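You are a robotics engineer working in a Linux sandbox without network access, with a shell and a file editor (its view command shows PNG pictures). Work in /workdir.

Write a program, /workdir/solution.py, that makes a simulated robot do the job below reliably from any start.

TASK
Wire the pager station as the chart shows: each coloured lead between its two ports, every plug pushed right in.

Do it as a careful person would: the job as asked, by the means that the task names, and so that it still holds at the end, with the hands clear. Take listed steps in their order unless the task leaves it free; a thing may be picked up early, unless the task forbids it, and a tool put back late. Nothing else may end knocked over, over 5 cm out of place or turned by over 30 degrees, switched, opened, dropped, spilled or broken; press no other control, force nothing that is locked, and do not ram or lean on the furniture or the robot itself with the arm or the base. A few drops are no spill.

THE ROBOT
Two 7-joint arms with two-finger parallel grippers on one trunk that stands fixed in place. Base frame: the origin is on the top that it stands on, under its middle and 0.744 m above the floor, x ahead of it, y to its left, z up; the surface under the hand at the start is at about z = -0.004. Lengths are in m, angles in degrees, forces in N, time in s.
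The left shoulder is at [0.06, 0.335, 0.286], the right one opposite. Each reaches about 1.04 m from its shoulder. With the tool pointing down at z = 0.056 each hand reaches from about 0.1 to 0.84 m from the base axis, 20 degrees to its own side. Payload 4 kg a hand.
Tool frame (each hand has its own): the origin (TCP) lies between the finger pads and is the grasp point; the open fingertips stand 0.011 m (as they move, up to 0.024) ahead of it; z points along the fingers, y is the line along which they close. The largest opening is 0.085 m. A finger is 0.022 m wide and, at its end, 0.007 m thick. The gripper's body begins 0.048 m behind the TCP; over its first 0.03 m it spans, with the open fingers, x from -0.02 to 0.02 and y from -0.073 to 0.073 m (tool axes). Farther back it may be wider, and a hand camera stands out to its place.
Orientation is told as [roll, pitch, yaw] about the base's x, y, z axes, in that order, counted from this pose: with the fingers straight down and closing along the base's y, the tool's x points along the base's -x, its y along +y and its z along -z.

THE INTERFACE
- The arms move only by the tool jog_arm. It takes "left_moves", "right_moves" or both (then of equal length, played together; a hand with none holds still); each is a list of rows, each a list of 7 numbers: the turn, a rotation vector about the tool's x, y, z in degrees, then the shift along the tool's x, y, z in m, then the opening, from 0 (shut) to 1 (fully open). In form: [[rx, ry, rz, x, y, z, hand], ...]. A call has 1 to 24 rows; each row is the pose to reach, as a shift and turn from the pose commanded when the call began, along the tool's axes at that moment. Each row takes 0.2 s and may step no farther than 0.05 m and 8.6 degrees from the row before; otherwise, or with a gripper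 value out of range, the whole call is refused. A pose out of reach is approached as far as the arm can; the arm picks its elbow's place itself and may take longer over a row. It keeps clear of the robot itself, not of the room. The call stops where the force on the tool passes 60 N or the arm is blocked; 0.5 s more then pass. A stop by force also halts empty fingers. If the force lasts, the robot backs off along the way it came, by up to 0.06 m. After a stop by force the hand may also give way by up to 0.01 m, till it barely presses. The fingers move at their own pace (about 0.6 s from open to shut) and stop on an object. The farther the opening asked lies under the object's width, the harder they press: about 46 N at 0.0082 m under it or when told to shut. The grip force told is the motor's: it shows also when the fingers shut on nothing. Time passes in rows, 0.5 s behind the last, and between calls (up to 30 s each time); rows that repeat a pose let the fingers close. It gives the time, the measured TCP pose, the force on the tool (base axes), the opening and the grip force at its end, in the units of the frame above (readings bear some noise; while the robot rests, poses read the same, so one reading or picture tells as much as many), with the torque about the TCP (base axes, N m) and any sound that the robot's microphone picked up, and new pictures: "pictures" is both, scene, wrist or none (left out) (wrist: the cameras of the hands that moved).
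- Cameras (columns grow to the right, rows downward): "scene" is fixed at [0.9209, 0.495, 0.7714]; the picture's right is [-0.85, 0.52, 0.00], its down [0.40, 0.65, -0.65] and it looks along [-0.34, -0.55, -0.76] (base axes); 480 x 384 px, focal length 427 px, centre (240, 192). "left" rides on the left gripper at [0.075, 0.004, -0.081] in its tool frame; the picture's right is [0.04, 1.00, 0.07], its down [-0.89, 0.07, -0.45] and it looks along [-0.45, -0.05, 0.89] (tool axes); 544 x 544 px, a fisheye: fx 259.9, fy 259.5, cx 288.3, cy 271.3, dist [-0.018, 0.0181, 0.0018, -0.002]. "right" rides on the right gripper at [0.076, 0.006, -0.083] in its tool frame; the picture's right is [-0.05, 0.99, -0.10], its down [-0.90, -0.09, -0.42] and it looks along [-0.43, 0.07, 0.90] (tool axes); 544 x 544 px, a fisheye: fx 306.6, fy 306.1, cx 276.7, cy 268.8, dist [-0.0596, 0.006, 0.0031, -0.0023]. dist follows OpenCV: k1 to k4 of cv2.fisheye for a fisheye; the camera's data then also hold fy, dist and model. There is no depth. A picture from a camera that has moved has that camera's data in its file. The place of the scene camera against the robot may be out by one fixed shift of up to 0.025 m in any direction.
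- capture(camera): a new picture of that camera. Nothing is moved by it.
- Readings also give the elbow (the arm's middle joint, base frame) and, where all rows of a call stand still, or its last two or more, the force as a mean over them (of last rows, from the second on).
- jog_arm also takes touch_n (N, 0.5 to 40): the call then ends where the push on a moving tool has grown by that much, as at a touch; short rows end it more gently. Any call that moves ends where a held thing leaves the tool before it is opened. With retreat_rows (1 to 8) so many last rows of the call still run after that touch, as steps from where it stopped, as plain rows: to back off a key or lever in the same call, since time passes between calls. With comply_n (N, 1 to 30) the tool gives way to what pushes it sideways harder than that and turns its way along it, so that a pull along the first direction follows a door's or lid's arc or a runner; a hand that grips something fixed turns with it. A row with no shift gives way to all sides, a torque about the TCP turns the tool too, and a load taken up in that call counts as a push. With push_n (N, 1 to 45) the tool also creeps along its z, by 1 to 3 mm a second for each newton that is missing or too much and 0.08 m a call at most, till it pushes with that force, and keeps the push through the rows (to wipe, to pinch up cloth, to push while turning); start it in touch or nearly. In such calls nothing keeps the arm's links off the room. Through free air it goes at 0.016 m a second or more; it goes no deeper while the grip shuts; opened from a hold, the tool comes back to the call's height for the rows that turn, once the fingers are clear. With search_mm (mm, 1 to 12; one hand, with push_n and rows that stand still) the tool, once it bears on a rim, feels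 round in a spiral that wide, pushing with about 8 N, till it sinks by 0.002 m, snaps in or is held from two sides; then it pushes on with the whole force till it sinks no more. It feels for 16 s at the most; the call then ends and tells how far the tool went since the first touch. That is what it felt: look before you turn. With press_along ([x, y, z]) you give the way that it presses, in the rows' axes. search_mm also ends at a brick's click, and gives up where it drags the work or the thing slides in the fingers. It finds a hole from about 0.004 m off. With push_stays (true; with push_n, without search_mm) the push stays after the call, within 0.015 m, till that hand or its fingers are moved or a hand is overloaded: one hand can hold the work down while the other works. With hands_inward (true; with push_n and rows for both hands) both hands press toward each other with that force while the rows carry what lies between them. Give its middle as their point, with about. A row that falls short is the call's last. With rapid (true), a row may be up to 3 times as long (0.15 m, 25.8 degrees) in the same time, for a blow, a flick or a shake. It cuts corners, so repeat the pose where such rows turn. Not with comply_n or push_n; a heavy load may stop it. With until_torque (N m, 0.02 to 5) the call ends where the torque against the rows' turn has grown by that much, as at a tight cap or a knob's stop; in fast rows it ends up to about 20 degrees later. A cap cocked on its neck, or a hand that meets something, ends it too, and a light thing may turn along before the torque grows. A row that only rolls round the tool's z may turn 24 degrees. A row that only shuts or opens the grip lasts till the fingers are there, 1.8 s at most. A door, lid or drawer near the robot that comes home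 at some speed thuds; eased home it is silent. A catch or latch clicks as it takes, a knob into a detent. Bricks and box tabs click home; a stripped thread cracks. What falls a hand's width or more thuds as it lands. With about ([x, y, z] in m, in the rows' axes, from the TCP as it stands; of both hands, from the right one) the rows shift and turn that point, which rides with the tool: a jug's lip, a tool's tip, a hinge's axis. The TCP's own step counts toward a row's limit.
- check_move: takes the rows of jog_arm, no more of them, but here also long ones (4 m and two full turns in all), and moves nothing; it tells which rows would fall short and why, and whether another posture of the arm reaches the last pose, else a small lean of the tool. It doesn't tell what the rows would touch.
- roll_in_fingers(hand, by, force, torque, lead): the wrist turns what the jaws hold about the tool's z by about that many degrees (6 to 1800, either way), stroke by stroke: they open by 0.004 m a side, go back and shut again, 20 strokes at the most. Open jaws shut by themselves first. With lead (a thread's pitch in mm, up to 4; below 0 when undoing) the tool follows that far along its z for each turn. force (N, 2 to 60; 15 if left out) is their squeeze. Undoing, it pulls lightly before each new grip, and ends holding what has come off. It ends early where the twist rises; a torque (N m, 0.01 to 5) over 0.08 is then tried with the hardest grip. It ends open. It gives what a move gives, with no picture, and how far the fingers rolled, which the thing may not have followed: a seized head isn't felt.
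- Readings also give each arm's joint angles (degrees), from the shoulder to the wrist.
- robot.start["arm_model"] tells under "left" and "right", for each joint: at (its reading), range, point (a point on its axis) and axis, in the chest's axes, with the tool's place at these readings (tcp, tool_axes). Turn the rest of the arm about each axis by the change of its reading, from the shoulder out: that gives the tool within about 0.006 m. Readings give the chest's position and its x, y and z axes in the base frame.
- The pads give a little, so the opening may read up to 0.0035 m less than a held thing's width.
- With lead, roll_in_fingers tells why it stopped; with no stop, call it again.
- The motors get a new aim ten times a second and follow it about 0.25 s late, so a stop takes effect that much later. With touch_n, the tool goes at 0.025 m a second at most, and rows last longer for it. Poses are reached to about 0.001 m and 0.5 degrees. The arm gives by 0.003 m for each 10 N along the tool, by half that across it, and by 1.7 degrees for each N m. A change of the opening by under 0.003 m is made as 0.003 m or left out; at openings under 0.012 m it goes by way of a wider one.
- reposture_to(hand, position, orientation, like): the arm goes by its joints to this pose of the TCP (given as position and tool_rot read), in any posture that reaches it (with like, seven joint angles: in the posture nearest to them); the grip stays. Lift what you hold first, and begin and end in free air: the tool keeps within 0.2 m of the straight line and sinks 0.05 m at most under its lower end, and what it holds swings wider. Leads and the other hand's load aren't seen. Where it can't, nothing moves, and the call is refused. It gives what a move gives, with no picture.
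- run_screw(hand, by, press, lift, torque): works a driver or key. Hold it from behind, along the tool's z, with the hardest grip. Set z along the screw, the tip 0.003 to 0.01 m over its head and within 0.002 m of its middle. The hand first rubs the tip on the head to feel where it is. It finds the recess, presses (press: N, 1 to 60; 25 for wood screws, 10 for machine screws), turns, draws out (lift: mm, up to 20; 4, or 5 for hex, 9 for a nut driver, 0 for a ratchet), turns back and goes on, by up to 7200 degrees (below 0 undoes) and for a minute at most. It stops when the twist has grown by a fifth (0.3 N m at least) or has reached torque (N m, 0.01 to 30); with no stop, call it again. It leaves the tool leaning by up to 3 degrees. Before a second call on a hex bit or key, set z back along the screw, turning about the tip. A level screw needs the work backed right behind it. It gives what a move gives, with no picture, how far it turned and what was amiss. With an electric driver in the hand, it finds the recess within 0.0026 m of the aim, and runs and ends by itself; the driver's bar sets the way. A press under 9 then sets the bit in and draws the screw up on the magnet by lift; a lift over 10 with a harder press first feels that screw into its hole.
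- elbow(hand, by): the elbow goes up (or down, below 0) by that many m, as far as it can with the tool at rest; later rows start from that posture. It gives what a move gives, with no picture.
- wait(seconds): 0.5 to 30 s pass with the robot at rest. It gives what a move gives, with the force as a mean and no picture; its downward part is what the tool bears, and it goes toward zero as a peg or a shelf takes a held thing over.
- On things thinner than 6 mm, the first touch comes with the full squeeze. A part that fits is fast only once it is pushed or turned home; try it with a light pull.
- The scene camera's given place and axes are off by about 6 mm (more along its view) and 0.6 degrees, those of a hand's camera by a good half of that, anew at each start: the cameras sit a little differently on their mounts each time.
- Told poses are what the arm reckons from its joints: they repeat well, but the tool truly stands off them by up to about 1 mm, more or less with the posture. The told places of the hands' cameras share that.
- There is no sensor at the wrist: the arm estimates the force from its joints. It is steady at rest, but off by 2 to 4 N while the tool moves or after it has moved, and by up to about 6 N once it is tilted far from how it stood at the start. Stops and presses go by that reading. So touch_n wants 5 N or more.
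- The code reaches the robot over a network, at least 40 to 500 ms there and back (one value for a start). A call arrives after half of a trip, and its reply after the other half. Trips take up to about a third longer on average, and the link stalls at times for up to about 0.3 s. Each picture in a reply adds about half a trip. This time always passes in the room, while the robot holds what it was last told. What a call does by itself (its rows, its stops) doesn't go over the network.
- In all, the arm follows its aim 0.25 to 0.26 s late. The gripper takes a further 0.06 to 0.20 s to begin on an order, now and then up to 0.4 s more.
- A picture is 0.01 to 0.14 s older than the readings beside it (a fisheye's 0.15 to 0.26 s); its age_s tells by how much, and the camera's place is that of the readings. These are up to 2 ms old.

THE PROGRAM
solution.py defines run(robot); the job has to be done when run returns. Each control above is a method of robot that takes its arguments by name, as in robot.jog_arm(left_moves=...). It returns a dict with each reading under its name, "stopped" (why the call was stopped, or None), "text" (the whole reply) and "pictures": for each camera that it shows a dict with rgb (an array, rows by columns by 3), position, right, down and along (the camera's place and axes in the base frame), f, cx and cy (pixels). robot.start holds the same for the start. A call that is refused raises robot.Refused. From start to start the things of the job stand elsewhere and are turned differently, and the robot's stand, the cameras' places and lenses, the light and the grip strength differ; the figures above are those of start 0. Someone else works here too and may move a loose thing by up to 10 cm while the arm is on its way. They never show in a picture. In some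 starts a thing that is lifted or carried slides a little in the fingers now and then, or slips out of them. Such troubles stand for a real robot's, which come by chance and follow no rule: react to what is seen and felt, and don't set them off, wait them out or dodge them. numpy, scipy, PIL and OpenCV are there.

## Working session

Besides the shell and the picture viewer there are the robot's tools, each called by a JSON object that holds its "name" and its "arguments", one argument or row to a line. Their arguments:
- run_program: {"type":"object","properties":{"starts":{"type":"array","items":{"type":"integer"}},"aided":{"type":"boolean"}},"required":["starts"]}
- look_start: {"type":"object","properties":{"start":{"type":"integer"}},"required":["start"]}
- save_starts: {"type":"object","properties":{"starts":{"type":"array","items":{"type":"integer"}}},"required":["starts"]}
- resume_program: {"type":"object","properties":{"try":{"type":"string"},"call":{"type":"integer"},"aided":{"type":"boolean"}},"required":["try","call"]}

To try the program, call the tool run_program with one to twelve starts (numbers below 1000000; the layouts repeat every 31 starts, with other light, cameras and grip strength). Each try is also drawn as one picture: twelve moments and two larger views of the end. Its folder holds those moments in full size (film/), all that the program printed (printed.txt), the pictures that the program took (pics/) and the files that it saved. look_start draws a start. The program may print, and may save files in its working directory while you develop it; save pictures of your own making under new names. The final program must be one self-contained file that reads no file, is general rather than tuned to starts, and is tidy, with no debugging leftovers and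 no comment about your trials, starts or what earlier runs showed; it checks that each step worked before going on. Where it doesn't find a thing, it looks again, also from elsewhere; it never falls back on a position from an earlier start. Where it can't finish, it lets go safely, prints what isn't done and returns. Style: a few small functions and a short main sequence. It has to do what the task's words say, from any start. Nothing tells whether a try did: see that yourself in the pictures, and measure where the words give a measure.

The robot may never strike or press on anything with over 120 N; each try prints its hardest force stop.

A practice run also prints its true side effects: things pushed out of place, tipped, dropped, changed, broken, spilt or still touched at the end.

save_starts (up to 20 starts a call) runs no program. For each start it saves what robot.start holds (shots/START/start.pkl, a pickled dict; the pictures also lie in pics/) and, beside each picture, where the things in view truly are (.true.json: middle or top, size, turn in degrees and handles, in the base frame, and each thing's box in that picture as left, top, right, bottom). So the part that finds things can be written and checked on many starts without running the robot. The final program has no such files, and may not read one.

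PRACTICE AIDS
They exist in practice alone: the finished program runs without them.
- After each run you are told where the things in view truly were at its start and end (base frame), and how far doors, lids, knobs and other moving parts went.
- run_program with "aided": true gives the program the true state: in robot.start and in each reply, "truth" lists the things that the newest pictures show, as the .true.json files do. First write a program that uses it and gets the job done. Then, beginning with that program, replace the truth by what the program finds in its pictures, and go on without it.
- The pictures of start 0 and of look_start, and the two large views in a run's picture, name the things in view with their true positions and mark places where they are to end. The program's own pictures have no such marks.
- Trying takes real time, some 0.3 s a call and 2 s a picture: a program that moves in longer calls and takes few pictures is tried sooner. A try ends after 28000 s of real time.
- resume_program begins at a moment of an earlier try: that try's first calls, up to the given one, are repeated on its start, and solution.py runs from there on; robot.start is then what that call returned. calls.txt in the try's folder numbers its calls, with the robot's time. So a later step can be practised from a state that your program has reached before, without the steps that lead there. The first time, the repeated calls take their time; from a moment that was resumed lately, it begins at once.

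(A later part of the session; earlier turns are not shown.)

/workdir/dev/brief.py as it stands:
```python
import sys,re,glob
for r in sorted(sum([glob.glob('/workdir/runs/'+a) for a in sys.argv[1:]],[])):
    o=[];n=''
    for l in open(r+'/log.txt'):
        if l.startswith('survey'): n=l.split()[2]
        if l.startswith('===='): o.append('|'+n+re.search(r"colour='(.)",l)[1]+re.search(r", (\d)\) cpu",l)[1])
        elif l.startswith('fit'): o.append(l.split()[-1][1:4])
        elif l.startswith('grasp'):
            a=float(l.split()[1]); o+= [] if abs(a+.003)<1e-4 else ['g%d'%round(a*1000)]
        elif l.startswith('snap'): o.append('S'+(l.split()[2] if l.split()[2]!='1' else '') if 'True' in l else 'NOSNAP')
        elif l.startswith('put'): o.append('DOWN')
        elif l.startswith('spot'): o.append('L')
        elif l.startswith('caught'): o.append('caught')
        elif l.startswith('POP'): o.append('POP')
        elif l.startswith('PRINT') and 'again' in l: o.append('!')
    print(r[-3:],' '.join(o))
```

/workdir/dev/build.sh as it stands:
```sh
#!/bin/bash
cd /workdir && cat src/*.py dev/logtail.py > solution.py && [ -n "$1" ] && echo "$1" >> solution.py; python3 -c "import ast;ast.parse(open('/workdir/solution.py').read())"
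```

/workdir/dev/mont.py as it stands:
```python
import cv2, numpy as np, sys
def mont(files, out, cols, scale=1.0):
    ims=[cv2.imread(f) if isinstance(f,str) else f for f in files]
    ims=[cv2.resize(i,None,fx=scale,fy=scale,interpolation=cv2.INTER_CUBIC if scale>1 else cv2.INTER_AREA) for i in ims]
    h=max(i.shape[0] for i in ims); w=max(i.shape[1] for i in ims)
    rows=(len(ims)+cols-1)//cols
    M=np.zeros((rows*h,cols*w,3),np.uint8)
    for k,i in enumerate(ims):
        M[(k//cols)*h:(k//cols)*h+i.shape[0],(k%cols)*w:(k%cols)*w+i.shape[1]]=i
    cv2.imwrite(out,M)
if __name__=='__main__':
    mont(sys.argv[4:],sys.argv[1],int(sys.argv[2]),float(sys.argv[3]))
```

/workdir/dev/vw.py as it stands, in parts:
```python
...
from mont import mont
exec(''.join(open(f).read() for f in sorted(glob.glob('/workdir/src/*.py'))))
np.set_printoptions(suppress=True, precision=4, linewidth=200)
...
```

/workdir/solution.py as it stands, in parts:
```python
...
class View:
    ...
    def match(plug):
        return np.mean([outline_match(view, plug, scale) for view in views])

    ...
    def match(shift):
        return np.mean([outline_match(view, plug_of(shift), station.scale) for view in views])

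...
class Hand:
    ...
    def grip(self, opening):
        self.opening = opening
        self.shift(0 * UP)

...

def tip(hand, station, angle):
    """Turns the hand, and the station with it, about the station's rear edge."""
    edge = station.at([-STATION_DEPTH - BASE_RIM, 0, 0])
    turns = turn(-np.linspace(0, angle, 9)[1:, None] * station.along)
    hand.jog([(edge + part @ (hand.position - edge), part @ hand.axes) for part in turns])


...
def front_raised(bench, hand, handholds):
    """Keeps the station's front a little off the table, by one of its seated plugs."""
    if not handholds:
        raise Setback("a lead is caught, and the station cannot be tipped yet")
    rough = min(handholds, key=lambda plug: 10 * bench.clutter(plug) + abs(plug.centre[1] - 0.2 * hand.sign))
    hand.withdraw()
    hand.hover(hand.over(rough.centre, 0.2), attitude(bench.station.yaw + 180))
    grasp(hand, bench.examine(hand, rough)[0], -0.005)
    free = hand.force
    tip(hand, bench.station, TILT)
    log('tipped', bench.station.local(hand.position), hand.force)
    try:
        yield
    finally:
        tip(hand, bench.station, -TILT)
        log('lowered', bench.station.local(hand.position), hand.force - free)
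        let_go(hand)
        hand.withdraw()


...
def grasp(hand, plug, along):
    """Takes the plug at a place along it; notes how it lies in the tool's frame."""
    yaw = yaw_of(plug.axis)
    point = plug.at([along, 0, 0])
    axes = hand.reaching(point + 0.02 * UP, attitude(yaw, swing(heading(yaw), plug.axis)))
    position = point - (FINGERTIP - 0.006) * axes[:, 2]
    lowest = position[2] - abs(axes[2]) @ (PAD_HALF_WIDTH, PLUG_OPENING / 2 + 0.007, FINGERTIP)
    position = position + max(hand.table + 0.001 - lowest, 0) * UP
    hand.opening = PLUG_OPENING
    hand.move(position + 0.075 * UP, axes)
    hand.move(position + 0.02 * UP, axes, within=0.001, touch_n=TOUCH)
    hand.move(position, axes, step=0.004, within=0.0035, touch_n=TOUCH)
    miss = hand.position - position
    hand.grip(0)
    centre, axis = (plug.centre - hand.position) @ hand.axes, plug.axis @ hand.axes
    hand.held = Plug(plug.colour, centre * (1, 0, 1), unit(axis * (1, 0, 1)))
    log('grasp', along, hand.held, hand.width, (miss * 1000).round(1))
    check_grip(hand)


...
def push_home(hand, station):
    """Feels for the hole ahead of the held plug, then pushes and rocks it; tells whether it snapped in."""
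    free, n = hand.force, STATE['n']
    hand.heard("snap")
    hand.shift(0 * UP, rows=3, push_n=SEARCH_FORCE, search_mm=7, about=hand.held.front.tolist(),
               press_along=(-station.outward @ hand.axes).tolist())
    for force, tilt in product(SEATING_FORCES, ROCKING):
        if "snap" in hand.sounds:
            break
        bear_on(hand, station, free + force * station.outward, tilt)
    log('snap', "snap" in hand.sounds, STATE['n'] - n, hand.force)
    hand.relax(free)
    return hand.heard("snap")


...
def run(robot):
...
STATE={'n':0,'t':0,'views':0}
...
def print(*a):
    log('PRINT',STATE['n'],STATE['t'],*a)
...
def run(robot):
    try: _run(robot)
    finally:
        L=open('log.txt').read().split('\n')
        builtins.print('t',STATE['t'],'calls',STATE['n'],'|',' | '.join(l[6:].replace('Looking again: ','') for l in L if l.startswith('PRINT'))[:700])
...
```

```bash
cd /workdir && cat > dev/final.py <<'EOF'
import glob,re,subprocess,sys
s=''.join(open(p).read() for p in sorted(glob.glob('/workdir/src/*.py')))
s=''.join(l for l in s.splitlines(True) if not re.match(r'\s*log\(',l))
for a,b in (("    miss = hand.position - position\n    hand.grip(0)","    hand.grip(0)"),
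            ("    free = hand.force\n    tip(hand","    tip(hand"),
            ("    free, n = hand.force, STATE['n']\n","    free = hand.force\n")):
    assert s.count(a)==1,a
    s=s.replace(a,b)
out=sys.argv[1] if len(sys.argv)>1 else '/workdir/solution.py'
open(out,'w').write(s)
print(max(map(len,s.splitlines())),len(s.splitlines()))
subprocess.run(['python3','-m','pyflakes',out])
EOF
python3 dev/final.py /tmp/final.py; awk 'length>110{print FILENAME": "FNR": "length}' src/*.py; dev/build.sh "ROUNDS=35"; tail -3 solution.py
```

```text
115 1126
src/2_station.py: 34: 111
src/3_chart.py: 37: 115
src/3_chart.py: 43: 119
src/5_hand.py: 44: 111
src/6_job.py: 100: 111
src/6_job.py: 153: 111
src/6_job.py: 210: 114
src/6_job.py: 397: 119
        L=open('log.txt').read().split('\n')
        builtins.print('t',STATE['t'],'calls',STATE['n'],'|',' | '.join(l[6:].replace('Looking again: ','') for l in L if l.startswith('PRINT'))[:700])
ROUNDS=35
python3.13: No module named pyflakes
```

{"name": "run_program", "arguments": {
  "starts": [124,125,126,127,128,129,130,154,185,131,132,133]
}}

```text
start 124: the program ran to its end; ended at 1032 s after 442 calls; force stops 0; side effects: none; picture: runs/028_start124/film.png
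truly, at the start (base frame, m): blue station lead middle [0.585, -0.25, -0.001]; blue station plug middle [0.698, -0.215, 0.001], turned 95.0 degrees; blue station plug middle [0.701, -0.256, 0.001], turned 95.0 degrees; green station lead middle [0.622, -0.086, 0.01]; green station plug middle [0.702, -0.087, 0.001], turned 67.0 degrees; green station plug middle [0.687, -0.122, 0.001], turned -112.0 degrees; red station lead middle [0.583, -0.339, -0.001]; red station plug middle [0.693, -0.304, 0.001], turned 96.0 degrees; red station plug middle [0.697, -0.345, 0.001], turned 96.0 degrees; yellow station lead middle [0.479, 0.211, -0.001]; yellow station plug middle [0.592, 0.239, 0.001], turned -87.0 degrees; yellow station plug middle [0.594, 0.199, 0.001], turned -87.0 degrees; purple station lead middle [0.507, 0.272, 0.0]; purple station plug middle [0.599, 0.342, 0.001], turned 118.0 degrees; purple station plug middle [0.618, 0.307, 0.001], turned 118.0 degrees; pager station middle [0.386, -0.001, 0.058], turned 94.0 degrees
truly, at the end (base frame, m): blue station lead middle [0.467, -0.22, 0.056]; blue station plug middle [0.461, -0.133, 0.03], turned 93.0 degrees; blue station plug middle [0.469, -0.296, 0.03], turned -88.0 degrees; green station lead middle [0.527, -0.127, 0.028]; green station plug middle [0.465, -0.205, 0.03], turned 93.0 degrees; green station plug middle [0.458, -0.081, 0.03], turned 94.0 degrees; red station lead middle [0.482, -0.003, 0.006]; red station plug middle [0.457, -0.028, 0.03], turned -79.0 degrees; red station plug middle [0.453, 0.041, 0.03], turned -85.0 degrees; yellow station lead middle [0.544, 0.166, 0.009]; yellow station plug middle [0.45, 0.095, 0.03], turned 92.0 degrees; yellow station plug middle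 [0.447, 0.163, 0.03], turned 96.0 degrees; purple station lead middle [0.547, 0.283, 0.014]; purple station plug middle [0.444, 0.217, 0.03], turned 93.0 degrees; purple station plug middle [0.439, 0.302, 0.03], turned -87.0 degrees; pager station middle [0.384, -0.001, 0.058], turned 93.0 degrees
t 1031.3 calls 442 | 374 867.9000 the left hand did not get to its place. | 442 1031.3000 All leads are plugged in.

start 125: the program ran to its end; ended at 904 s after 370 calls; force stops 0; side effects: none; picture: runs/028_start125/film.png
truly, at the start (base frame, m): blue station lead middle [0.581, -0.26, -0.001]; blue station plug middle [0.698, -0.257, 0.002], turned -96.0 degrees; blue station plug middle [0.693, -0.296, 0.002], turned -96.0 degrees; green station lead middle [0.559, -0.187, 0.001]; green station plug middle [0.676, -0.173, 0.002], turned 85.0 degrees; green station plug middle [0.673, -0.213, 0.002], turned 85.0 degrees; red station lead middle [0.586, -0.317, 0.001]; red station plug middle [0.701, -0.339, 0.002], turned 63.0 degrees; red station plug middle [0.682, -0.377, 0.002], turned 63.0 degrees; yellow station lead middle [0.494, 0.131, -0.001]; yellow station plug middle [0.607, 0.149, 0.002], turned -91.0 degrees; yellow station plug middle [0.608, 0.111, 0.002], turned -89.0 degrees; purple station lead middle [0.613, 0.237, -0.001]; purple station plug middle [0.708, 0.3, 0.002], turned -64.0 degrees; purple station plug middle [0.726, 0.265, 0.002], turned -64.0 degrees; pager station middle [0.434, 0.023, 0.057], turned 86.0 degrees
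truly, at the end (base frame, m): blue station lead middle [0.562, -0.171, 0.023]; blue station plug middle [0.514, -0.109, 0.03], turned 91.0 degrees; blue station plug middle [0.517, -0.269, 0.03], turned 91.0 degrees; green station lead middle [0.624, -0.129, 0.016]; green station plug middle [0.515, -0.179, 0.03], turned -90.0 degrees; green station plug middle [0.512, -0.057, 0.03], turned 91.0 degrees; red station lead middle [0.602, 0.069, 0.014]; red station plug middle [0.512, 0.063, 0.03], turned 92.0 degrees; red station plug middle [0.513, -0.005, 0.03], turned -89.0 degrees; yellow station lead middle [0.618, 0.131, 0.01]; yellow station plug middle [0.511, 0.115, 0.03], turned -89.0 degrees; yellow station plug middle [0.51, 0.182, 0.03], turned -89.0 degrees; purple station lead middle [0.606, 0.262, 0.013]; purple station plug middle [0.508, 0.318, 0.03], turned 91.0 degrees; purple station plug middle [0.508, 0.235, 0.03], turned 93.0 degrees; pager station middle [0.443, 0.024, 0.057], turned 91.0 degrees
t 903.8 calls 370 | 370 903.8000 All leads are plugged in.

start 126: the program ran to its end; ended at 1299 s after 485 calls; force stops 0; side effects: none; picture: runs/028_start126/film.png
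truly, at the start (base frame, m): blue station lead middle [0.53, -0.008, -0.001]; blue station plug middle [0.644, -0.044, 0.002], turned 62.0 degrees; blue station plug middle [0.625, -0.079, 0.002], turned 62.0 degrees; green station lead middle [0.591, -0.172, 0.013]; green station plug middle [0.672, -0.146, 0.002], turned 86.0 degrees; green station plug middle [0.669, -0.185, 0.002], turned -94.0 degrees; red station lead middle [0.572, -0.241, -0.001]; red station plug middle [0.686, -0.261, 0.002], turned -108.0 degrees; red station plug middle [0.675, -0.299, 0.002], turned -107.0 degrees; yellow station lead middle [0.615, 0.282, -0.001]; yellow station plug middle [0.732, 0.287, 0.002], turned 80.0 degrees; yellow station plug middle [0.725, 0.247, 0.002], turned 80.0 degrees; purple station lead middle [0.506, 0.147, -0.001]; purple station plug middle [0.587, 0.23, 0.002], turned 124.0 degrees; purple station plug middle [0.61, 0.197, 0.002], turned 124.0 degrees; pager station middle [0.427, 0.054, 0.061], turned 91.0 degrees
truly, at the end (base frame, m): blue station lead middle [0.612, -0.166, 0.014]; blue station plug middle [0.504, -0.255, 0.032], turned -89.0 degrees; blue station plug middle [0.5, -0.085, 0.032], turned -90.0 degrees; green station lead middle [0.578, -0.089, 0.027]; green station plug middle [0.499, -0.03, 0.032], turned 92.0 degrees; green station plug middle [0.502, -0.16, 0.032], turned 93.0 degrees; red station lead middle [0.596, 0.085, 0.011]; red station plug middle [0.498, 0.096, 0.032], turned 91.0 degrees; red station plug middle [0.499, 0.025, 0.032], turned 93.0 degrees; yellow station lead middle [0.52, 0.23, 0.009]; yellow station plug middle [0.496, 0.152, 0.032], turned 89.0 degrees; yellow station plug middle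 [0.495, 0.223, 0.032], turned -89.0 degrees; purple station lead middle [0.599, 0.304, 0.015]; purple station plug middle [0.493, 0.279, 0.032], turned -88.0 degrees; purple station plug middle [0.491, 0.368, 0.032], turned -87.0 degrees; pager station middle [0.424, 0.055, 0.061], turned 91.0 degrees
t 1298.3 calls 485 | 40 109.7000 a lead is caught, and the station cannot be tipped yet. | 59 161.1000 a lead is caught, and the station cannot be tipped yet. | 145 392.9000 a lead is caught, and the station cannot be tipped yet. | 485 1298.3000 All leads are plugged in.

start 127: the program ran to its end; ended at 1016 s after 397 calls; force stops 0; side effects: none; picture: runs/028_start127/film.png
truly, at the start (base frame, m): blue station lead middle [0.624, -0.251, -0.001]; blue station plug middle [0.737, -0.222, 0.002], turned 94.0 degrees; blue station plug middle [0.74, -0.263, 0.002], turned 94.0 degrees; green station lead middle [0.603, -0.081, 0.0]; green station plug middle [0.711, -0.037, 0.001], turned -75.0 degrees; green station plug middle [0.721, -0.075, 0.001], turned -75.0 degrees; red station lead middle [0.688, -0.339, 0.002]; red station plug middle [0.728, -0.302, 0.002], turned 94.0 degrees; red station plug middle [0.729, -0.342, 0.002], turned 91.0 degrees; yellow station lead middle [0.573, 0.171, 0.0]; yellow station plug middle [0.685, 0.201, 0.001], turned 94.0 degrees; yellow station plug middle [0.688, 0.161, 0.001], turned 94.0 degrees; purple station lead middle [0.557, 0.242, 0.0]; purple station plug middle [0.636, 0.326, 0.002], turned 126.0 degrees; purple station plug middle [0.66, 0.294, 0.002], turned 125.0 degrees; pager station middle [0.423, 0.016, 0.058], turned 97.0 degrees
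truly, at the end (base frame, m): blue station lead middle [0.551, -0.169, 0.02]; blue station plug middle [0.507, -0.11, 0.031], turned 98.0 degrees; blue station plug middle [0.527, -0.271, 0.03], turned -83.0 degrees; green station lead middle [0.541, -0.118, 0.01]; green station plug middle [0.501, -0.058, 0.03], turned -84.0 degrees; green station plug middle [0.516, -0.182, 0.03], turned -82.0 degrees; red station lead middle [0.562, 0.041, 0.017]; red station plug middle [0.488, 0.062, 0.03], turned 99.0 degrees; red station plug middle [0.497, -0.005, 0.03], turned 97.0 degrees; yellow station lead middle [0.58, 0.182, 0.012]; yellow station plug middle [0.474, 0.183, 0.03], turned 96.0 degrees; yellow station plug middle [0.482, 0.116, 0.031], turned -83.0 degrees; purple station lead middle [0.503, 0.22, 0.015]; purple station plug middle [0.457, 0.32, 0.03], turned -95.0 degrees; purple station plug middle [0.467, 0.236, 0.03], turned 96.0 degrees; pager station middle [0.422, 0.016, 0.058], turned 97.0 degrees
t 1016.0 calls 397 | 397 1016.0000 All leads are plugged in.

start 128: the program ran to its end; ended at 909 s after 348 calls; force stops 0; side effects: none; picture: runs/028_start128/film.png
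truly, at the start (base frame, m): blue station lead middle [0.485, -0.173, 0.004]; blue station plug middle [0.603, -0.187, 0.006], turned 71.0 degrees; blue station plug middle [0.59, -0.225, 0.006], turned 71.0 degrees; green station lead middle [0.583, -0.144, 0.005]; green station plug middle [0.7, -0.126, 0.006], turned 88.0 degrees; green station plug middle [0.699, -0.166, 0.006], turned 88.0 degrees; red station lead middle [0.485, -0.376, 0.004]; red station plug middle [0.574, -0.307, 0.006], turned 108.0 degrees; red station plug middle [0.585, -0.344, 0.006], turned -73.0 degrees; yellow station lead middle [0.584, 0.203, 0.003]; yellow station plug middle [0.7, 0.194, 0.006], turned 74.0 degrees; yellow station plug middle [0.689, 0.155, 0.006], turned 74.0 degrees; purple station lead middle [0.65, 0.281, 0.004]; purple station plug middle [0.756, 0.33, 0.005], turned 101.0 degrees; purple station plug middle [0.764, 0.29, 0.006], turned 102.0 degrees; pager station middle [0.437, 0.043, 0.064], turned 75.0 degrees
truly, at the end (base frame, m): blue station lead middle [0.547, -0.227, 0.024]; blue station plug middle [0.423, -0.274, 0.035], turned -106.0 degrees; blue station plug middle [0.467, -0.112, 0.036], turned -106.0 degrees; green station lead middle [0.563, -0.144, 0.017]; green station plug middle [0.482, -0.059, 0.036], turned -106.0 degrees; green station plug middle [0.447, -0.183, 0.035], turned -106.0 degrees; red station lead middle [0.572, 0.06, 0.02]; red station plug middle [0.518, 0.061, 0.035], turned 75.0 degrees; red station plug middle [0.499, -0.007, 0.035], turned 76.0 degrees; yellow station lead middle [0.652, 0.151, 0.025]; yellow station plug middle [0.533, 0.115, 0.035], turned 74.0 degrees; yellow station plug middle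 [0.552, 0.182, 0.036], turned -105.0 degrees; purple station lead middle [0.671, 0.242, 0.016]; purple station plug middle [0.59, 0.32, 0.035], turned -107.0 degrees; purple station plug middle [0.566, 0.236, 0.035], turned -106.0 degrees; pager station middle [0.436, 0.043, 0.064], turned 74.0 degrees
t 908.3 calls 348 | 348 908.3000 All leads are plugged in.

start 129: the program ran to its end; ended at 959 s after 336 calls; force stops 0; side effects: none; picture: runs/028_start129/film.png
truly, at the start (base frame, m): blue station lead middle [0.592, -0.21, 0.002]; blue station plug middle [0.705, -0.171, 0.005], turned 97.0 degrees; blue station plug middle [0.71, -0.211, 0.005], turned 98.0 degrees; green station lead middle [0.562, -0.054, 0.005]; green station plug middle [0.674, -0.032, 0.005], turned 86.0 degrees; green station plug middle [0.671, -0.07, 0.005], turned -94.0 degrees; red station lead middle [0.579, -0.245, 0.006]; red station plug middle [0.694, -0.254, 0.005], turned -102.0 degrees; red station plug middle [0.685, -0.293, 0.005], turned -102.0 degrees; yellow station lead middle [0.512, 0.183, 0.003]; yellow station plug middle [0.603, 0.256, 0.005], turned 117.0 degrees; yellow station plug middle [0.621, 0.22, 0.005], turned 117.0 degrees; purple station lead middle [0.531, 0.403, 0.002]; purple station plug middle [0.644, 0.38, 0.005], turned 68.0 degrees; purple station plug middle [0.629, 0.342, 0.005], turned 68.0 degrees; pager station middle [0.387, 0.032, 0.062], turned 95.0 degrees
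truly, at the end (base frame, m): blue station lead middle [0.52, -0.168, 0.025]; blue station plug middle [0.469, -0.1, 0.035], turned 95.0 degrees; blue station plug middle [0.484, -0.266, 0.035], turned -85.0 degrees; green station lead middle [0.579, -0.093, 0.016]; green station plug middle [0.464, -0.046, 0.035], turned -86.0 degrees; green station plug middle [0.475, -0.173, 0.034], turned 96.0 degrees; red station lead middle [0.483, 0.1, 0.014]; red station plug middle [0.456, 0.078, 0.034], turned -84.0 degrees; red station plug middle [0.462, 0.008, 0.034], turned 96.0 degrees; yellow station lead middle [0.524, 0.115, 0.026]; yellow station plug middle [0.445, 0.201, 0.034], turned -87.0 degrees; yellow station plug middle [0.451, 0.132, 0.035], turned 96.0 degrees; purple station lead middle [0.538, 0.334, 0.018]; purple station plug middle [0.44, 0.256, 0.034], turned 94.0 degrees; purple station plug middle [0.433, 0.343, 0.034], turned -86.0 degrees; pager station middle [0.387, 0.032, 0.062], turned 95.0 degrees
t 958.6 calls 336 | 336 958.6000 All leads are plugged in.

start 130: the program ran to its end; ended at 1024 s after 402 calls; force stops 0; side effects: none; picture: runs/028_start130/film.png
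truly, at the start (base frame, m): blue station lead middle [0.646, -0.103, 0.003]; blue station plug middle [0.753, -0.057, 0.005], turned -75.0 degrees; blue station plug middle [0.763, -0.095, 0.005], turned -75.0 degrees; green station lead middle [0.644, -0.055, 0.003]; green station plug middle [0.715, 0.036, 0.005], turned 135.0 degrees; green station plug middle [0.743, 0.008, 0.005], turned 135.0 degrees; red station lead middle [0.622, -0.231, 0.009]; red station plug middle [0.7, -0.154, 0.005], turned 120.0 degrees; red station plug middle [0.719, -0.187, 0.005], turned -60.0 degrees; yellow station lead middle [0.565, 0.265, 0.003]; yellow station plug middle [0.617, 0.368, 0.005], turned 141.0 degrees; yellow station plug middle [0.649, 0.342, 0.005], turned 141.0 degrees; purple station lead middle [0.508, 0.4, 0.018]; purple station plug middle [0.592, 0.452, 0.005], turned 104.0 degrees; purple station plug middle [0.601, 0.414, 0.005], turned -75.0 degrees; pager station middle [0.391, 0.105, 0.06], turned 106.0 degrees
truly, at the end (base frame, m): blue station lead middle [0.577, -0.031, 0.022]; blue station plug middle [0.493, -0.003, 0.033], turned 111.0 degrees; blue station plug middle [0.538, -0.155, 0.033], turned 107.0 degrees; green station lead middle [0.541, -0.059, 0.015]; green station plug middle [0.479, 0.046, 0.033], turned -74.0 degrees; green station plug middle [0.513, -0.07, 0.033], turned -74.0 degrees; red station lead middle [0.54, 0.182, 0.02]; red station plug middle [0.466, 0.096, 0.033], turned -74.0 degrees; red station plug middle [0.447, 0.16, 0.033], turned 108.0 degrees; yellow station lead middle [0.478, 0.189, 0.018]; yellow station plug middle [0.414, 0.274, 0.033], turned -77.0 degrees; yellow station plug middle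 [0.432, 0.211, 0.033], turned 106.0 degrees; purple station lead middle [0.479, 0.405, 0.027]; purple station plug middle [0.375, 0.404, 0.033], turned -69.0 degrees; purple station plug middle [0.399, 0.324, 0.033], turned 109.0 degrees; pager station middle [0.391, 0.105, 0.06], turned 106.0 degrees
t 1023.4 calls 402 | 402 1023.4000 All leads are plugged in.

start 154: the program ran to its end; ended at 950 s after 384 calls; force stops 0; side effects: none; picture: runs/028_start154/film.png
truly, at the start (base frame, m): blue station lead middle [0.694, -0.196, 0.006]; blue station plug middle [0.786, -0.15, -0.004], turned 102.0 degrees; blue station plug middle [0.794, -0.188, -0.005], turned -75.0 degrees; green station lead middle [0.652, 0.017, -0.001]; green station plug middle [0.765, 0.014, -0.004], turned 72.0 degrees; green station plug middle [0.754, -0.023, -0.005], turned -107.0 degrees; red station lead middle [0.678, -0.24, 0.002]; red station plug middle [0.78, -0.226, -0.004], turned -138.0 degrees; red station plug middle [0.776, -0.267, -0.004], turned 84.0 degrees; yellow station lead middle [0.528, 0.294, -0.006]; yellow station plug middle [0.645, 0.291, -0.005], turned 72.0 degrees; yellow station plug middle [0.632, 0.25, -0.004], turned 72.0 degrees; purple station lead middle [0.479, 0.366, -0.007]; purple station plug middle [0.591, 0.39, -0.005], turned -87.0 degrees; purple station plug middle [0.593, 0.35, -0.005], turned -87.0 degrees; pager station middle [0.436, -0.021, 0.05], turned 103.0 degrees
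truly, at the end (base frame, m): blue station lead middle [0.633, -0.2, 0.023]; blue station plug middle [0.531, -0.135, 0.024], turned 101.0 degrees; blue station plug middle [0.565, -0.29, 0.024], turned -77.0 degrees; green station lead middle [0.626, -0.13, 0.011]; green station plug middle [0.52, -0.085, 0.024], turned 103.0 degrees; green station plug middle [0.546, -0.203, 0.024], turned -77.0 degrees; red station lead middle [0.601, 0.013, 0.007]; red station plug middle [0.511, -0.035, 0.024], turned 100.0 degrees; red station plug middle [0.496, 0.031, 0.024], turned -79.0 degrees; yellow station lead middle [0.572, 0.161, 0.004]; yellow station plug middle [0.485, 0.082, 0.024], turned 103.0 degrees; yellow station plug middle [0.47, 0.147, 0.024], turned -77.0 degrees; purple station lead middle [0.483, 0.276, 0.003]; purple station plug middle [0.459, 0.197, 0.023], turned -75.0 degrees; purple station plug middle [0.441, 0.278, 0.024], turned 98.0 degrees; pager station middle [0.436, -0.021, 0.05], turned 103.0 degrees
t 949.6 calls 384 | 255 663.0000 the right hand did not get to its place. | 384 949.6000 All leads are plugged in.

start 185: the program ran to its end; ended at 1096 s after 419 calls; force stops 0; side effects: none; picture: runs/028_start185/film.png
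truly, at the start (base frame, m): blue station lead middle [0.694, -0.196, 0.006]; blue station plug middle [0.786, -0.15, -0.004], turned 102.0 degrees; blue station plug middle [0.794, -0.188, -0.005], turned -75.0 degrees; green station lead middle [0.652, 0.017, -0.001]; green station plug middle [0.765, 0.014, -0.004], turned 72.0 degrees; green station plug middle [0.754, -0.022, -0.005], turned -107.0 degrees; red station lead middle [0.678, -0.24, 0.002]; red station plug middle [0.78, -0.226, -0.004], turned -138.0 degrees; red station plug middle [0.776, -0.267, -0.004], turned 85.0 degrees; yellow station lead middle [0.528, 0.295, -0.006]; yellow station plug middle [0.645, 0.291, -0.005], turned 72.0 degrees; yellow station plug middle [0.632, 0.25, -0.004], turned 72.0 degrees; purple station lead middle [0.479, 0.367, -0.007]; purple station plug middle [0.591, 0.39, -0.005], turned -87.0 degrees; purple station plug middle [0.593, 0.35, -0.005], turned -87.0 degrees; pager station middle [0.436, -0.021, 0.05], turned 103.0 degrees
truly, at the end (base frame, m): blue station lead middle [0.573, -0.234, 0.005]; blue station plug middle [0.531, -0.135, 0.024], turned 103.0 degrees; blue station plug middle [0.566, -0.29, 0.024], turned -78.0 degrees; green station lead middle [0.624, -0.131, 0.011]; green station plug middle [0.52, -0.085, 0.024], turned 103.0 degrees; green station plug middle [0.546, -0.203, 0.024], turned -78.0 degrees; red station lead middle [0.591, 0.021, 0.013]; red station plug middle [0.496, 0.031, 0.025], turned 96.0 degrees; red station plug middle [0.511, -0.034, 0.023], turned -81.0 degrees; yellow station lead middle [0.52, 0.074, 0.002]; yellow station plug middle [0.47, 0.146, 0.023], turned -80.0 degrees; yellow station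 plug middle [0.485, 0.083, 0.024], turned 104.0 degrees; purple station lead middle [0.546, 0.232, 0.005]; purple station plug middle [0.459, 0.198, 0.024], turned 102.0 degrees; purple station plug middle [0.441, 0.278, 0.023], turned 104.0 degrees; pager station middle [0.436, -0.02, 0.05], turned 103.0 degrees
t 1095.2 calls 419 | 30 69.9000 the chart cannot be read. | 43 103.7000 the chart cannot be read. | 354 923.9000 the red plug is not properly between the fingers. | 419 1095.2000 All leads are plugged in.

start 131: the program ran to its end; ended at 860 s after 342 calls; force stops 0; side effects: none; picture: runs/028_start131/film.png
truly, at the start (base frame, m): blue station lead middle [0.629, -0.283, -0.001]; blue station plug middle [0.739, -0.249, -0.002], turned -84.0 degrees; blue station plug middle [0.74, -0.287, -0.002], turned -89.0 degrees; green station lead middle [0.599, -0.133, -0.004]; green station plug middle [0.717, -0.13, -0.002], turned 79.0 degrees; green station plug middle [0.71, -0.171, -0.002], turned 79.0 degrees; red station lead middle [0.676, -0.355, 0.011]; red station plug middle [0.757, -0.322, -0.002], turned -90.0 degrees; red station plug middle [0.757, -0.36, -0.002], turned -89.0 degrees; yellow station lead middle [0.609, 0.102, -0.003]; yellow station plug middle [0.72, 0.133, -0.002], turned -85.0 degrees; yellow station plug middle [0.724, 0.093, -0.002], turned -85.0 degrees; purple station lead middle [0.596, 0.259, -0.003]; purple station plug middle [0.691, 0.325, -0.002], turned -65.0 degrees; purple station plug middle [0.709, 0.289, -0.002], turned -64.0 degrees; pager station middle [0.427, -0.045, 0.055], turned 93.0 degrees
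truly, at the end (base frame, m): blue station lead middle [0.602, -0.258, 0.018]; blue station plug middle [0.503, -0.179, 0.027], turned -87.0 degrees; blue station plug middle [0.511, -0.344, 0.027], turned 93.0 degrees; green station lead middle [0.614, -0.176, 0.007]; green station plug middle [0.506, -0.252, 0.027], turned -92.0 degrees; green station plug middle [0.501, -0.126, 0.027], turned -88.0 degrees; red station lead middle [0.558, -0.006, 0.022]; red station plug middle [0.501, -0.072, 0.027], turned 93.0 degrees; red station plug middle [0.497, -0.003, 0.027], turned 93.0 degrees; yellow station lead middle [0.572, 0.036, 0.018]; yellow station plug middle [0.492, 0.12, 0.027], turned 93.0 degrees; yellow station plug middle [0.495, 0.052, 0.027], turned -87.0 degrees; purple station lead middle [0.529, 0.162, 0.009]; purple station plug middle [0.486, 0.261, 0.027], turned 94.0 degrees; purple station plug middle [0.489, 0.175, 0.027], turned -86.0 degrees; pager station middle [0.427, -0.045, 0.055], turned 93.0 degrees
t 859.9 calls 342 | 342 859.9000 All leads are plugged in.

start 132: the program ran to its end; ended at 968 s after 402 calls; force stops 0; side effects: none; picture: runs/028_start132/film.png
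truly, at the start (base frame, m): blue station lead middle [0.559, -0.302, -0.001]; blue station plug middle [0.674, -0.273, 0.001], turned -86.0 degrees; blue station plug middle [0.677, -0.313, 0.001], turned -86.0 degrees; green station lead middle [0.649, -0.118, 0.003]; green station plug middle [0.749, -0.063, 0.001], turned 105.0 degrees; green station plug middle [0.759, -0.099, 0.001], turned -75.0 degrees; red station lead middle [0.635, -0.313, -0.001]; red station plug middle [0.75, -0.306, 0.001], turned -94.0 degrees; red station plug middle [0.748, -0.346, 0.001], turned -94.0 degrees; yellow station lead middle [0.599, 0.177, -0.002]; yellow station plug middle [0.712, 0.147, 0.001], turned 65.0 degrees; yellow station plug middle [0.695, 0.11, 0.001], turned 65.0 degrees; purple station lead middle [0.543, 0.225, -0.001]; purple station plug middle [0.659, 0.231, 0.001], turned 86.0 degrees; purple station plug middle [0.656, 0.19, 0.001], turned 85.0 degrees; wiring chart middle [0.235, 0.0, 0.128], turned 95.0 degrees
truly, at the end (base frame, m): blue station lead middle [0.577, -0.235, 0.013]; blue station plug middle [0.511, -0.181, 0.031], turned -94.0 degrees; blue station plug middle [0.51, -0.349, 0.031], turned 91.0 degrees; green station lead middle [0.618, -0.168, 0.02]; green station plug middle [0.512, -0.126, 0.031], turned 89.0 degrees; green station plug middle [0.511, -0.255, 0.031], turned 90.0 degrees; red station lead middle [0.624, -0.047, 0.009]; red station plug middle [0.514, -0.072, 0.031], turned 90.0 degrees; red station plug middle [0.515, 0.0, 0.031], turned -98.0 degrees; yellow station lead middle [0.627, 0.103, 0.019]; yellow station plug middle [0.516, 0.055, 0.031], turned 88.0 degrees; yellow station plug middle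 [0.516, 0.125, 0.031], turned -90.0 degrees; purple station lead middle [0.616, 0.209, 0.011]; purple station plug middle [0.517, 0.269, 0.031], turned -93.0 degrees; purple station plug middle [0.517, 0.181, 0.031], turned -90.0 degrees; pager station middle [0.441, -0.039, 0.059], turned 90.0 degrees
t 968.3 calls 402 | 402 968.3000 All leads are plugged in.

start 133: the program ran to its end; ended at 1059 s after 406 calls; force stops 0; side effects: none; picture: runs/028_start133/film.png
truly, at the start (base frame, m): blue station lead middle [0.467, -0.274, 0.0]; blue station plug middle [0.582, -0.248, 0.002], turned 93.0 degrees; blue station plug middle [0.583, -0.288, 0.002], turned 92.0 degrees; green station lead middle [0.566, -0.193, -0.001]; green station plug middle [0.685, -0.202, 0.001], turned 72.0 degrees; green station plug middle [0.672, -0.242, 0.002], turned 72.0 degrees; red station lead middle [0.545, -0.321, 0.0]; red station plug middle [0.662, -0.312, 0.001], turned 81.0 degrees; red station plug middle [0.655, -0.352, 0.001], turned 81.0 degrees; yellow station lead middle [0.606, 0.262, -0.001]; yellow station plug middle [0.705, 0.201, 0.002], turned -133.0 degrees; yellow station plug middle [0.678, 0.172, 0.002], turned -133.0 degrees; purple station lead middle [0.659, 0.305, 0.0]; purple station plug middle [0.774, 0.31, 0.001], turned -95.0 degrees; purple station plug middle [0.77, 0.27, 0.001], turned -95.0 degrees; pager station middle [0.434, 0.032, 0.058], turned 74.0 degrees
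truly, at the end (base frame, m): blue station lead middle [0.468, -0.242, 0.009]; blue station plug middle [0.41, -0.274, 0.033], turned -101.0 degrees; blue station plug middle [0.458, -0.118, 0.033], turned 75.0 degrees; green station lead middle [0.486, -0.107, 0.014]; green station plug middle [0.473, -0.068, 0.033], turned 76.0 degrees; green station plug middle [0.437, -0.187, 0.033], turned -104.0 degrees; red station lead middle [0.527, 0.011, 0.008]; red station plug middle [0.491, -0.018, 0.033], turned -103.0 degrees; red station plug middle [0.511, 0.048, 0.032], turned 73.0 degrees; yellow station lead middle [0.643, 0.108, 0.013]; yellow station plug middle [0.526, 0.1, 0.032], turned -107.0 degrees; yellow station plug middle [0.546, 0.165, 0.033], turned 68.0 degrees; purple station lead middle [0.656, 0.204, 0.018]; purple station plug middle [0.588, 0.298, 0.033], turned -107.0 degrees; purple station plug middle [0.562, 0.217, 0.033], turned 72.0 degrees; pager station middle [0.431, 0.033, 0.059], turned 73.0 degrees
t 1059.1 calls 406 | 406 1059.1000 All leads are plugged in.
```

```bash
cd /workdir && python3 dev/brief.py '028*'; grep -h "^chart" runs/028*/log.txt; ls runs/028_start127 runs/028_start127/film
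```

```text
124 |27g3 .73 L S |60g1 .81 S |87y7 .83 caught .79 g-5 L S6 |140y6 .77 S |169b0 .84 L S |202b2 .82 S6 |235g1 .66 g-5 NOSNAP |303r4 .78 L S |337r5 .77 S |367p9 .56 ! |379p9 .80 L S |413p8 .78 S
125 |31p9 .82 L S13 |75p8 .80 S |103g1 .78 L S |135g3 .71 S |162y6 .81 caught .72 g-5 L S |209y7 .83 S5 |242b0 .76 L S |273b2 .74 S7 |306r4 .74 L S |341r5 .77 S
126 |31p8 .80 g-13 caught ! DOWN |50p8 .79 caught ! DOWN |70y7 .82 L S |106y6 .83 S |136p8 .78 caught ! DOWN |156b2 .79 caught .44 g-5 L S |201b0 .80 S16 |243p8 .78 caught .57 g-5 L S |288p9 .73 S |315r4 .79 L S6 |352r5 .80 S |381g1 .68 g17 L DOWN |406g1 .77 S |435g3 .80 g7 DOWN |454g3 .80 S
127 |31p9 .75 L S6 |67p8 .75 S |96y7 .78 L S |127y6 .75 S |157g3 .78 L DOWN |183g3 .79 S |212g1 .73 S |239b0 .72 L S |270b2 .72 S7 |303r4 .78 g3 L DOWN |327r4 .72 S14 |367r5 .78 S
128 |30b2 .81 L S |62b0 .76 S4 |94y7 .85 caught .55 g-5 L S |141y6 .61 S |168p9 .81 L S |199p8 .77 S |226r4 .84 L S |260r5 .79 S |288g3 .83 L S |321g1 .83 S
129 |31g3 .78 L S |63g1 .78 S |90y7 .73 L S |121y6 .68 S |149p9 .63 L S |184p8 .62 S |213b0 .80 L S |246b2 .75 S |275r4 .63 L S |308r5 .75 S
130 |31r4 .84 L S |65r5 .79 S |94y7 .62 L S |125y6 .64 S5 |157p9 .67 L S |190p8 .66 S |217g1 .82 L DOWN |240g3 .79 S |269g1 .78 g9 DOWN |288g1 .80 S3 |317b0 .82 L DOWN |340b0 .81 S |370b2 .83 S6
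131 |31g3 .78 S |60g1 .77 S |87p9 .81 L S |118p8 .79 S |146y7 .82 L S |178y6 .84 S |206b0 .79 L S |241b2 .82 S12 |279r4 .76 L S |313r5 .68 S
132 |31y7 .60 L S5 |69y6 .58 S |96g3 .84 L DOWN |122g3 .82 S |149g1 .80 S |176p9 .74 caught .71 g-5 L S |223p8 .79 S |251r4 .82 L S6 |292r5 .85 S6 |328b0 .83 caught .39 g-5 L S |374b2 .84 S
133 |32g1 .79 L S5 |69g3 .83 S |98y7 .68 caught .73 g-5 L S |144y6 .73 g7 DOWN |164y6 .83 S |191b0 .82 L S6 |229b2 .80 S6 |262p9 .79 g-1 L DOWN |285p9 .78 S |314p8 .82 S |341r4 .84 L S |375r5 .81 S
154 |33p9 .72 L S6 |73p8 .70 S |101y7 .71 L S |134y6 .73 S |163g3 .84 L DOWN |187g3 .82 S |214g1 .82 S |242b0 .82 L ! |260b0 .83 S |287b2 .83 S11 |324r4 .76 L S |356r5 .86 S
185 ! ! |59g3 .81 L DOWN |84g3 .80 S |111g1 .79 S |139p9 .77 L S5 |176p8 .80 S |203y7 .56 L S |234y6 .79 S |261b0 .79 L DOWN |287b0 .81 S |316b2 .84 S |345r4 .75 g-21 ! |360r4 .83 L S |391r5 .65 S
chart 1.3000 0.9996679 0.0032 134 152
chart 1.3000 0.96943915 0.0042 167 190
chart 1.3000 0.97688806 0.0042 131 173
chart 1.3000 0.99225855 0.0046 158 214
chart 1.3000 0.8700787 0.0053 134 164
chart 1.3000 0.9944047 0.0022 126 142
chart 1.3000 0.98658144 0.0029 135 148
chart 1.3000 0.9608171 0.0043 134 188
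chart 1.3000 0.9003881 0.0067 129 174
chart 1.3000 0.81111205 0.0085 184 192
chart 1.0000 0.70435876 0.0093 138 209
chart 1.0000 0.62753403 0.0088 131 203
runs/028_start127:
calls.txt
film
film.png
log.txt
moves.txt
pics
printed.txt
solution.py
states.txt
views.pkl

runs/028_start127/film:
00_0s.png
01_27s.png
02_73s.png
03_114s.png
04_180s.png
05_224s.png
06_323s.png
07_403s.png
08_558s.png
09_694s.png
10_920s.png
11_1016s.png
```

View /workdir/runs/028_start127/film.png

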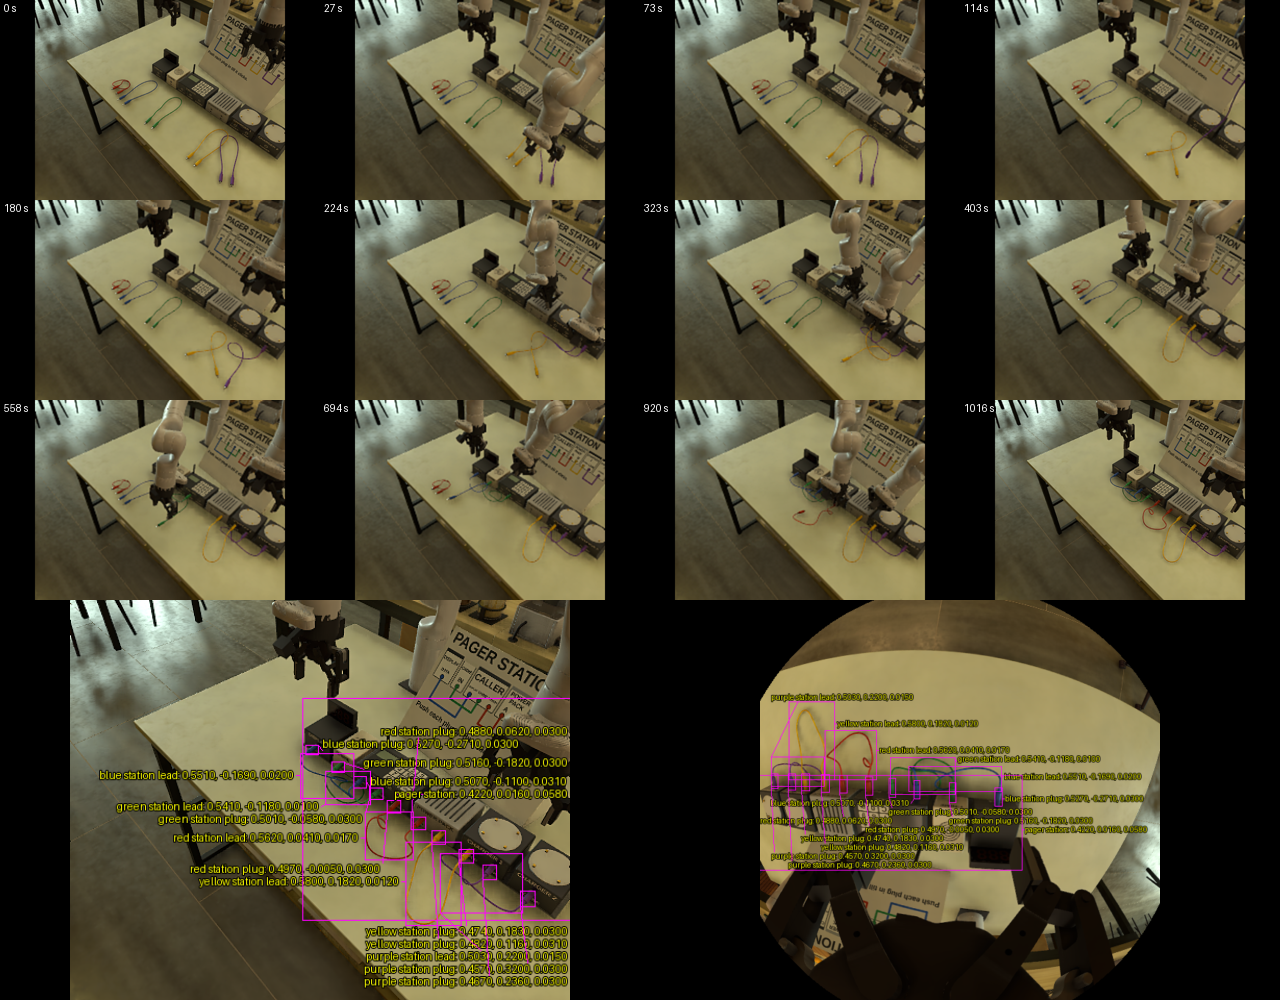

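```bash
cd /workdir && cat dev/show.py dev/vw.py; cat dev/chart.py | head -60
```

```text
"""show.py run lo hi [tag] : raw pictures"""
import sys; sys.path.insert(0,'/workdir/dev')
exec(open('/workdir/dev/vw.py').read())
ims=[]; import os; FULL=os.environ.get("FULL")
for spec in sys.argv[1:]:
    run,lo,hi,*tag=spec.split(':')
    for r in records('/workdir/runs/'+run):
        if int(lo)<=r['n']<=int(hi) and (not tag or r['tag'] in tag):
            im=cv2.imdecode(r['pic']['rgb'],1)[::1,::1,::-1]; im=cv2.resize(im,(400,400),interpolation=cv2.INTER_AREA) if FULL else im[60:460,80:480]
            im=(255*np.clip(im/np.percentile(im,85,axis=(0,1))*0.85,0,1)**0.8).astype(np.uint8).copy()
            cv2.putText(im,f"{run[9:]}:{r['n']} {r['tag']}",(3,18),0,0.6,(0,0,255),2); ims.append(im)
mont(ims,'/workdir/dev/m.png',4,1.0)
import sys,glob,pickle,types; sys.path.insert(0,'/workdir/dev')
from mont import mont
exec(''.join(open(f).read() for f in sorted(glob.glob('/workdir/src/*.py'))))
np.set_printoptions(suppress=True, precision=4, linewidth=200)
def records(run):
    out=[]
    with open(run+'/views.pkl','rb') as f:
        while True:
            try: out.append(pickle.load(f))
            except EOFError: return out
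def mk(r):
    pic=dict(r['pic']); pic['rgb']=cv2.imdecode(pic['rgb'],1)
    h=types.SimpleNamespace(position=r['position'],axes=r['axes'],width=r['width'],camera_shift=r['shift'],table=r['table'],side=r['side'],sign=1 if r['side']=='left' else -1)
    v=View(pic,h); v.hand=h; v.rec=r; v.bgr=pic['rgb'][...,::-1].copy(); return v
BGR={'red':(0,0,255),'yellow':(0,220,255),'green':(0,200,0),'blue':(255,100,0),'purple':(255,0,200)}
def paint(v):
    im=sum(v.colours[c][...,None]*np.array(BGR[c]) for c in BGR)+((1-v.leads)*v.grey*(0.2+0.3*v.visible))[...,None]
    return np.clip(im,0,255).astype(np.uint8)
import sys; sys.path.insert(0,'/workdir/dev')
exec(open('/workdir/dev/vw.py').read())
import re
from multiprocessing import Pool
def one(run):
    global log
    R=[r for r in records(run) if r['tag']=='read_chart'][:3]; out=[]
    m=re.search(r'survey.*?array\(\[(.*?)\]\), yaw=(?:np.float64\()?([-\d.]+).*?scale=(?:np.float64\()?([-\d.]+)',open(run+'/log.txt').read())
    st=Station(np.array([float(x) for x in m[1].split(',')]),float(m[2]),float(m[3]))
    for r in R:
        L=[]; log=lambda *a: L.extend(a[1:])
        c=chart_colours(mk(r),st); out.append((c and ''.join(x[0] for x in c),np.round(L,3).tolist()))
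    return run[-11:],out
for o in Pool(8).map(one,sum([sorted(glob.glob('/workdir/runs/'+a)) for a in sys.argv[1:]],[])): print(*o)
```

```bash
cd /workdir && FULL=1 python3 dev/show.py 028_start185:0:60:read_chart 028_start154:0:60:read_chart; cat runs/028_start185/log.txt | head -20
```

```text
survey n 10 t 22.5000 Station(origin=array([ 0.4926, -0.0061,  0.    ]), yaw=np.float64(12.809126973372688), scale=np.float64(0.9634564584181309)) []
calib left [ 0.2713 -1.1056  2.7483] -0.0106
calib right [-3.7447  2.5787  6.5004] -0.0100
PRINT 30 69.9000 Looking again: the chart cannot be read.
survey n 35 t 82.6000 Station(origin=array([ 0.4896, -0.0083, -0.0103]), yaw=np.float64(12.876039049872992), scale=np.float64(0.9766032331763345)) []
PRINT 43 103.7000 Looking again: the chart cannot be read.
survey n 48 t 116.3000 Station(origin=array([ 0.4894, -0.0082, -0.0103]), yaw=np.float64(12.87345932876207), scale=np.float64(0.9747769535018492)) []
chart 1.0000 0.62753403 0.0088 131 203
survey n 59 t 146.1000 Station(origin=array([ 0.4893, -0.0081, -0.0103]), yaw=np.float64(12.884465474073448), scale=np.float64(0.9746133217452423)) []
filled [0.0, 0.0, 0.0, 0.0, 0.0, 0.0, 0.0, 0.0, 0.0, 0.0]
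waiting [8, 9]
==== choose (Plug(colour='green', centre=array([ 0.7513, -0.0191, -0.0047]), axis=array([ 0.9397, -0.342 ,  0.    ])), 3) cpu 2.0
fit Plug(colour='green', centre=array([ 0.7521, -0.022 , -0.0049]), axis=array([ 0.9559, -0.2938,  0.004 ])) 0.8138
clutter [0.0, 0.0]
grasp -0.0030 Plug(colour='green', centre=array([-0.0008,  0.    ,  0.0237]), axis=array([-0.9415, -0.    ,  0.3371])) 0.0104 [ 0.2 -0.7 -0.2]
spot [ 0.148 -0.09   0.   ]
put down [ 0.098 -0.002  0.   ]
survey n 84 t 223.3000 Station(origin=array([ 0.4892, -0.0081, -0.0103]), yaw=np.float64(12.863022665234775), scale=np.float64(0.9745754440245102)) []
filled [0.0, 0.0, 0.0, 0.0, 0.0, 0.0, 0.0, 0.0, 0.0, 0.0]
waiting [8, 9]
```

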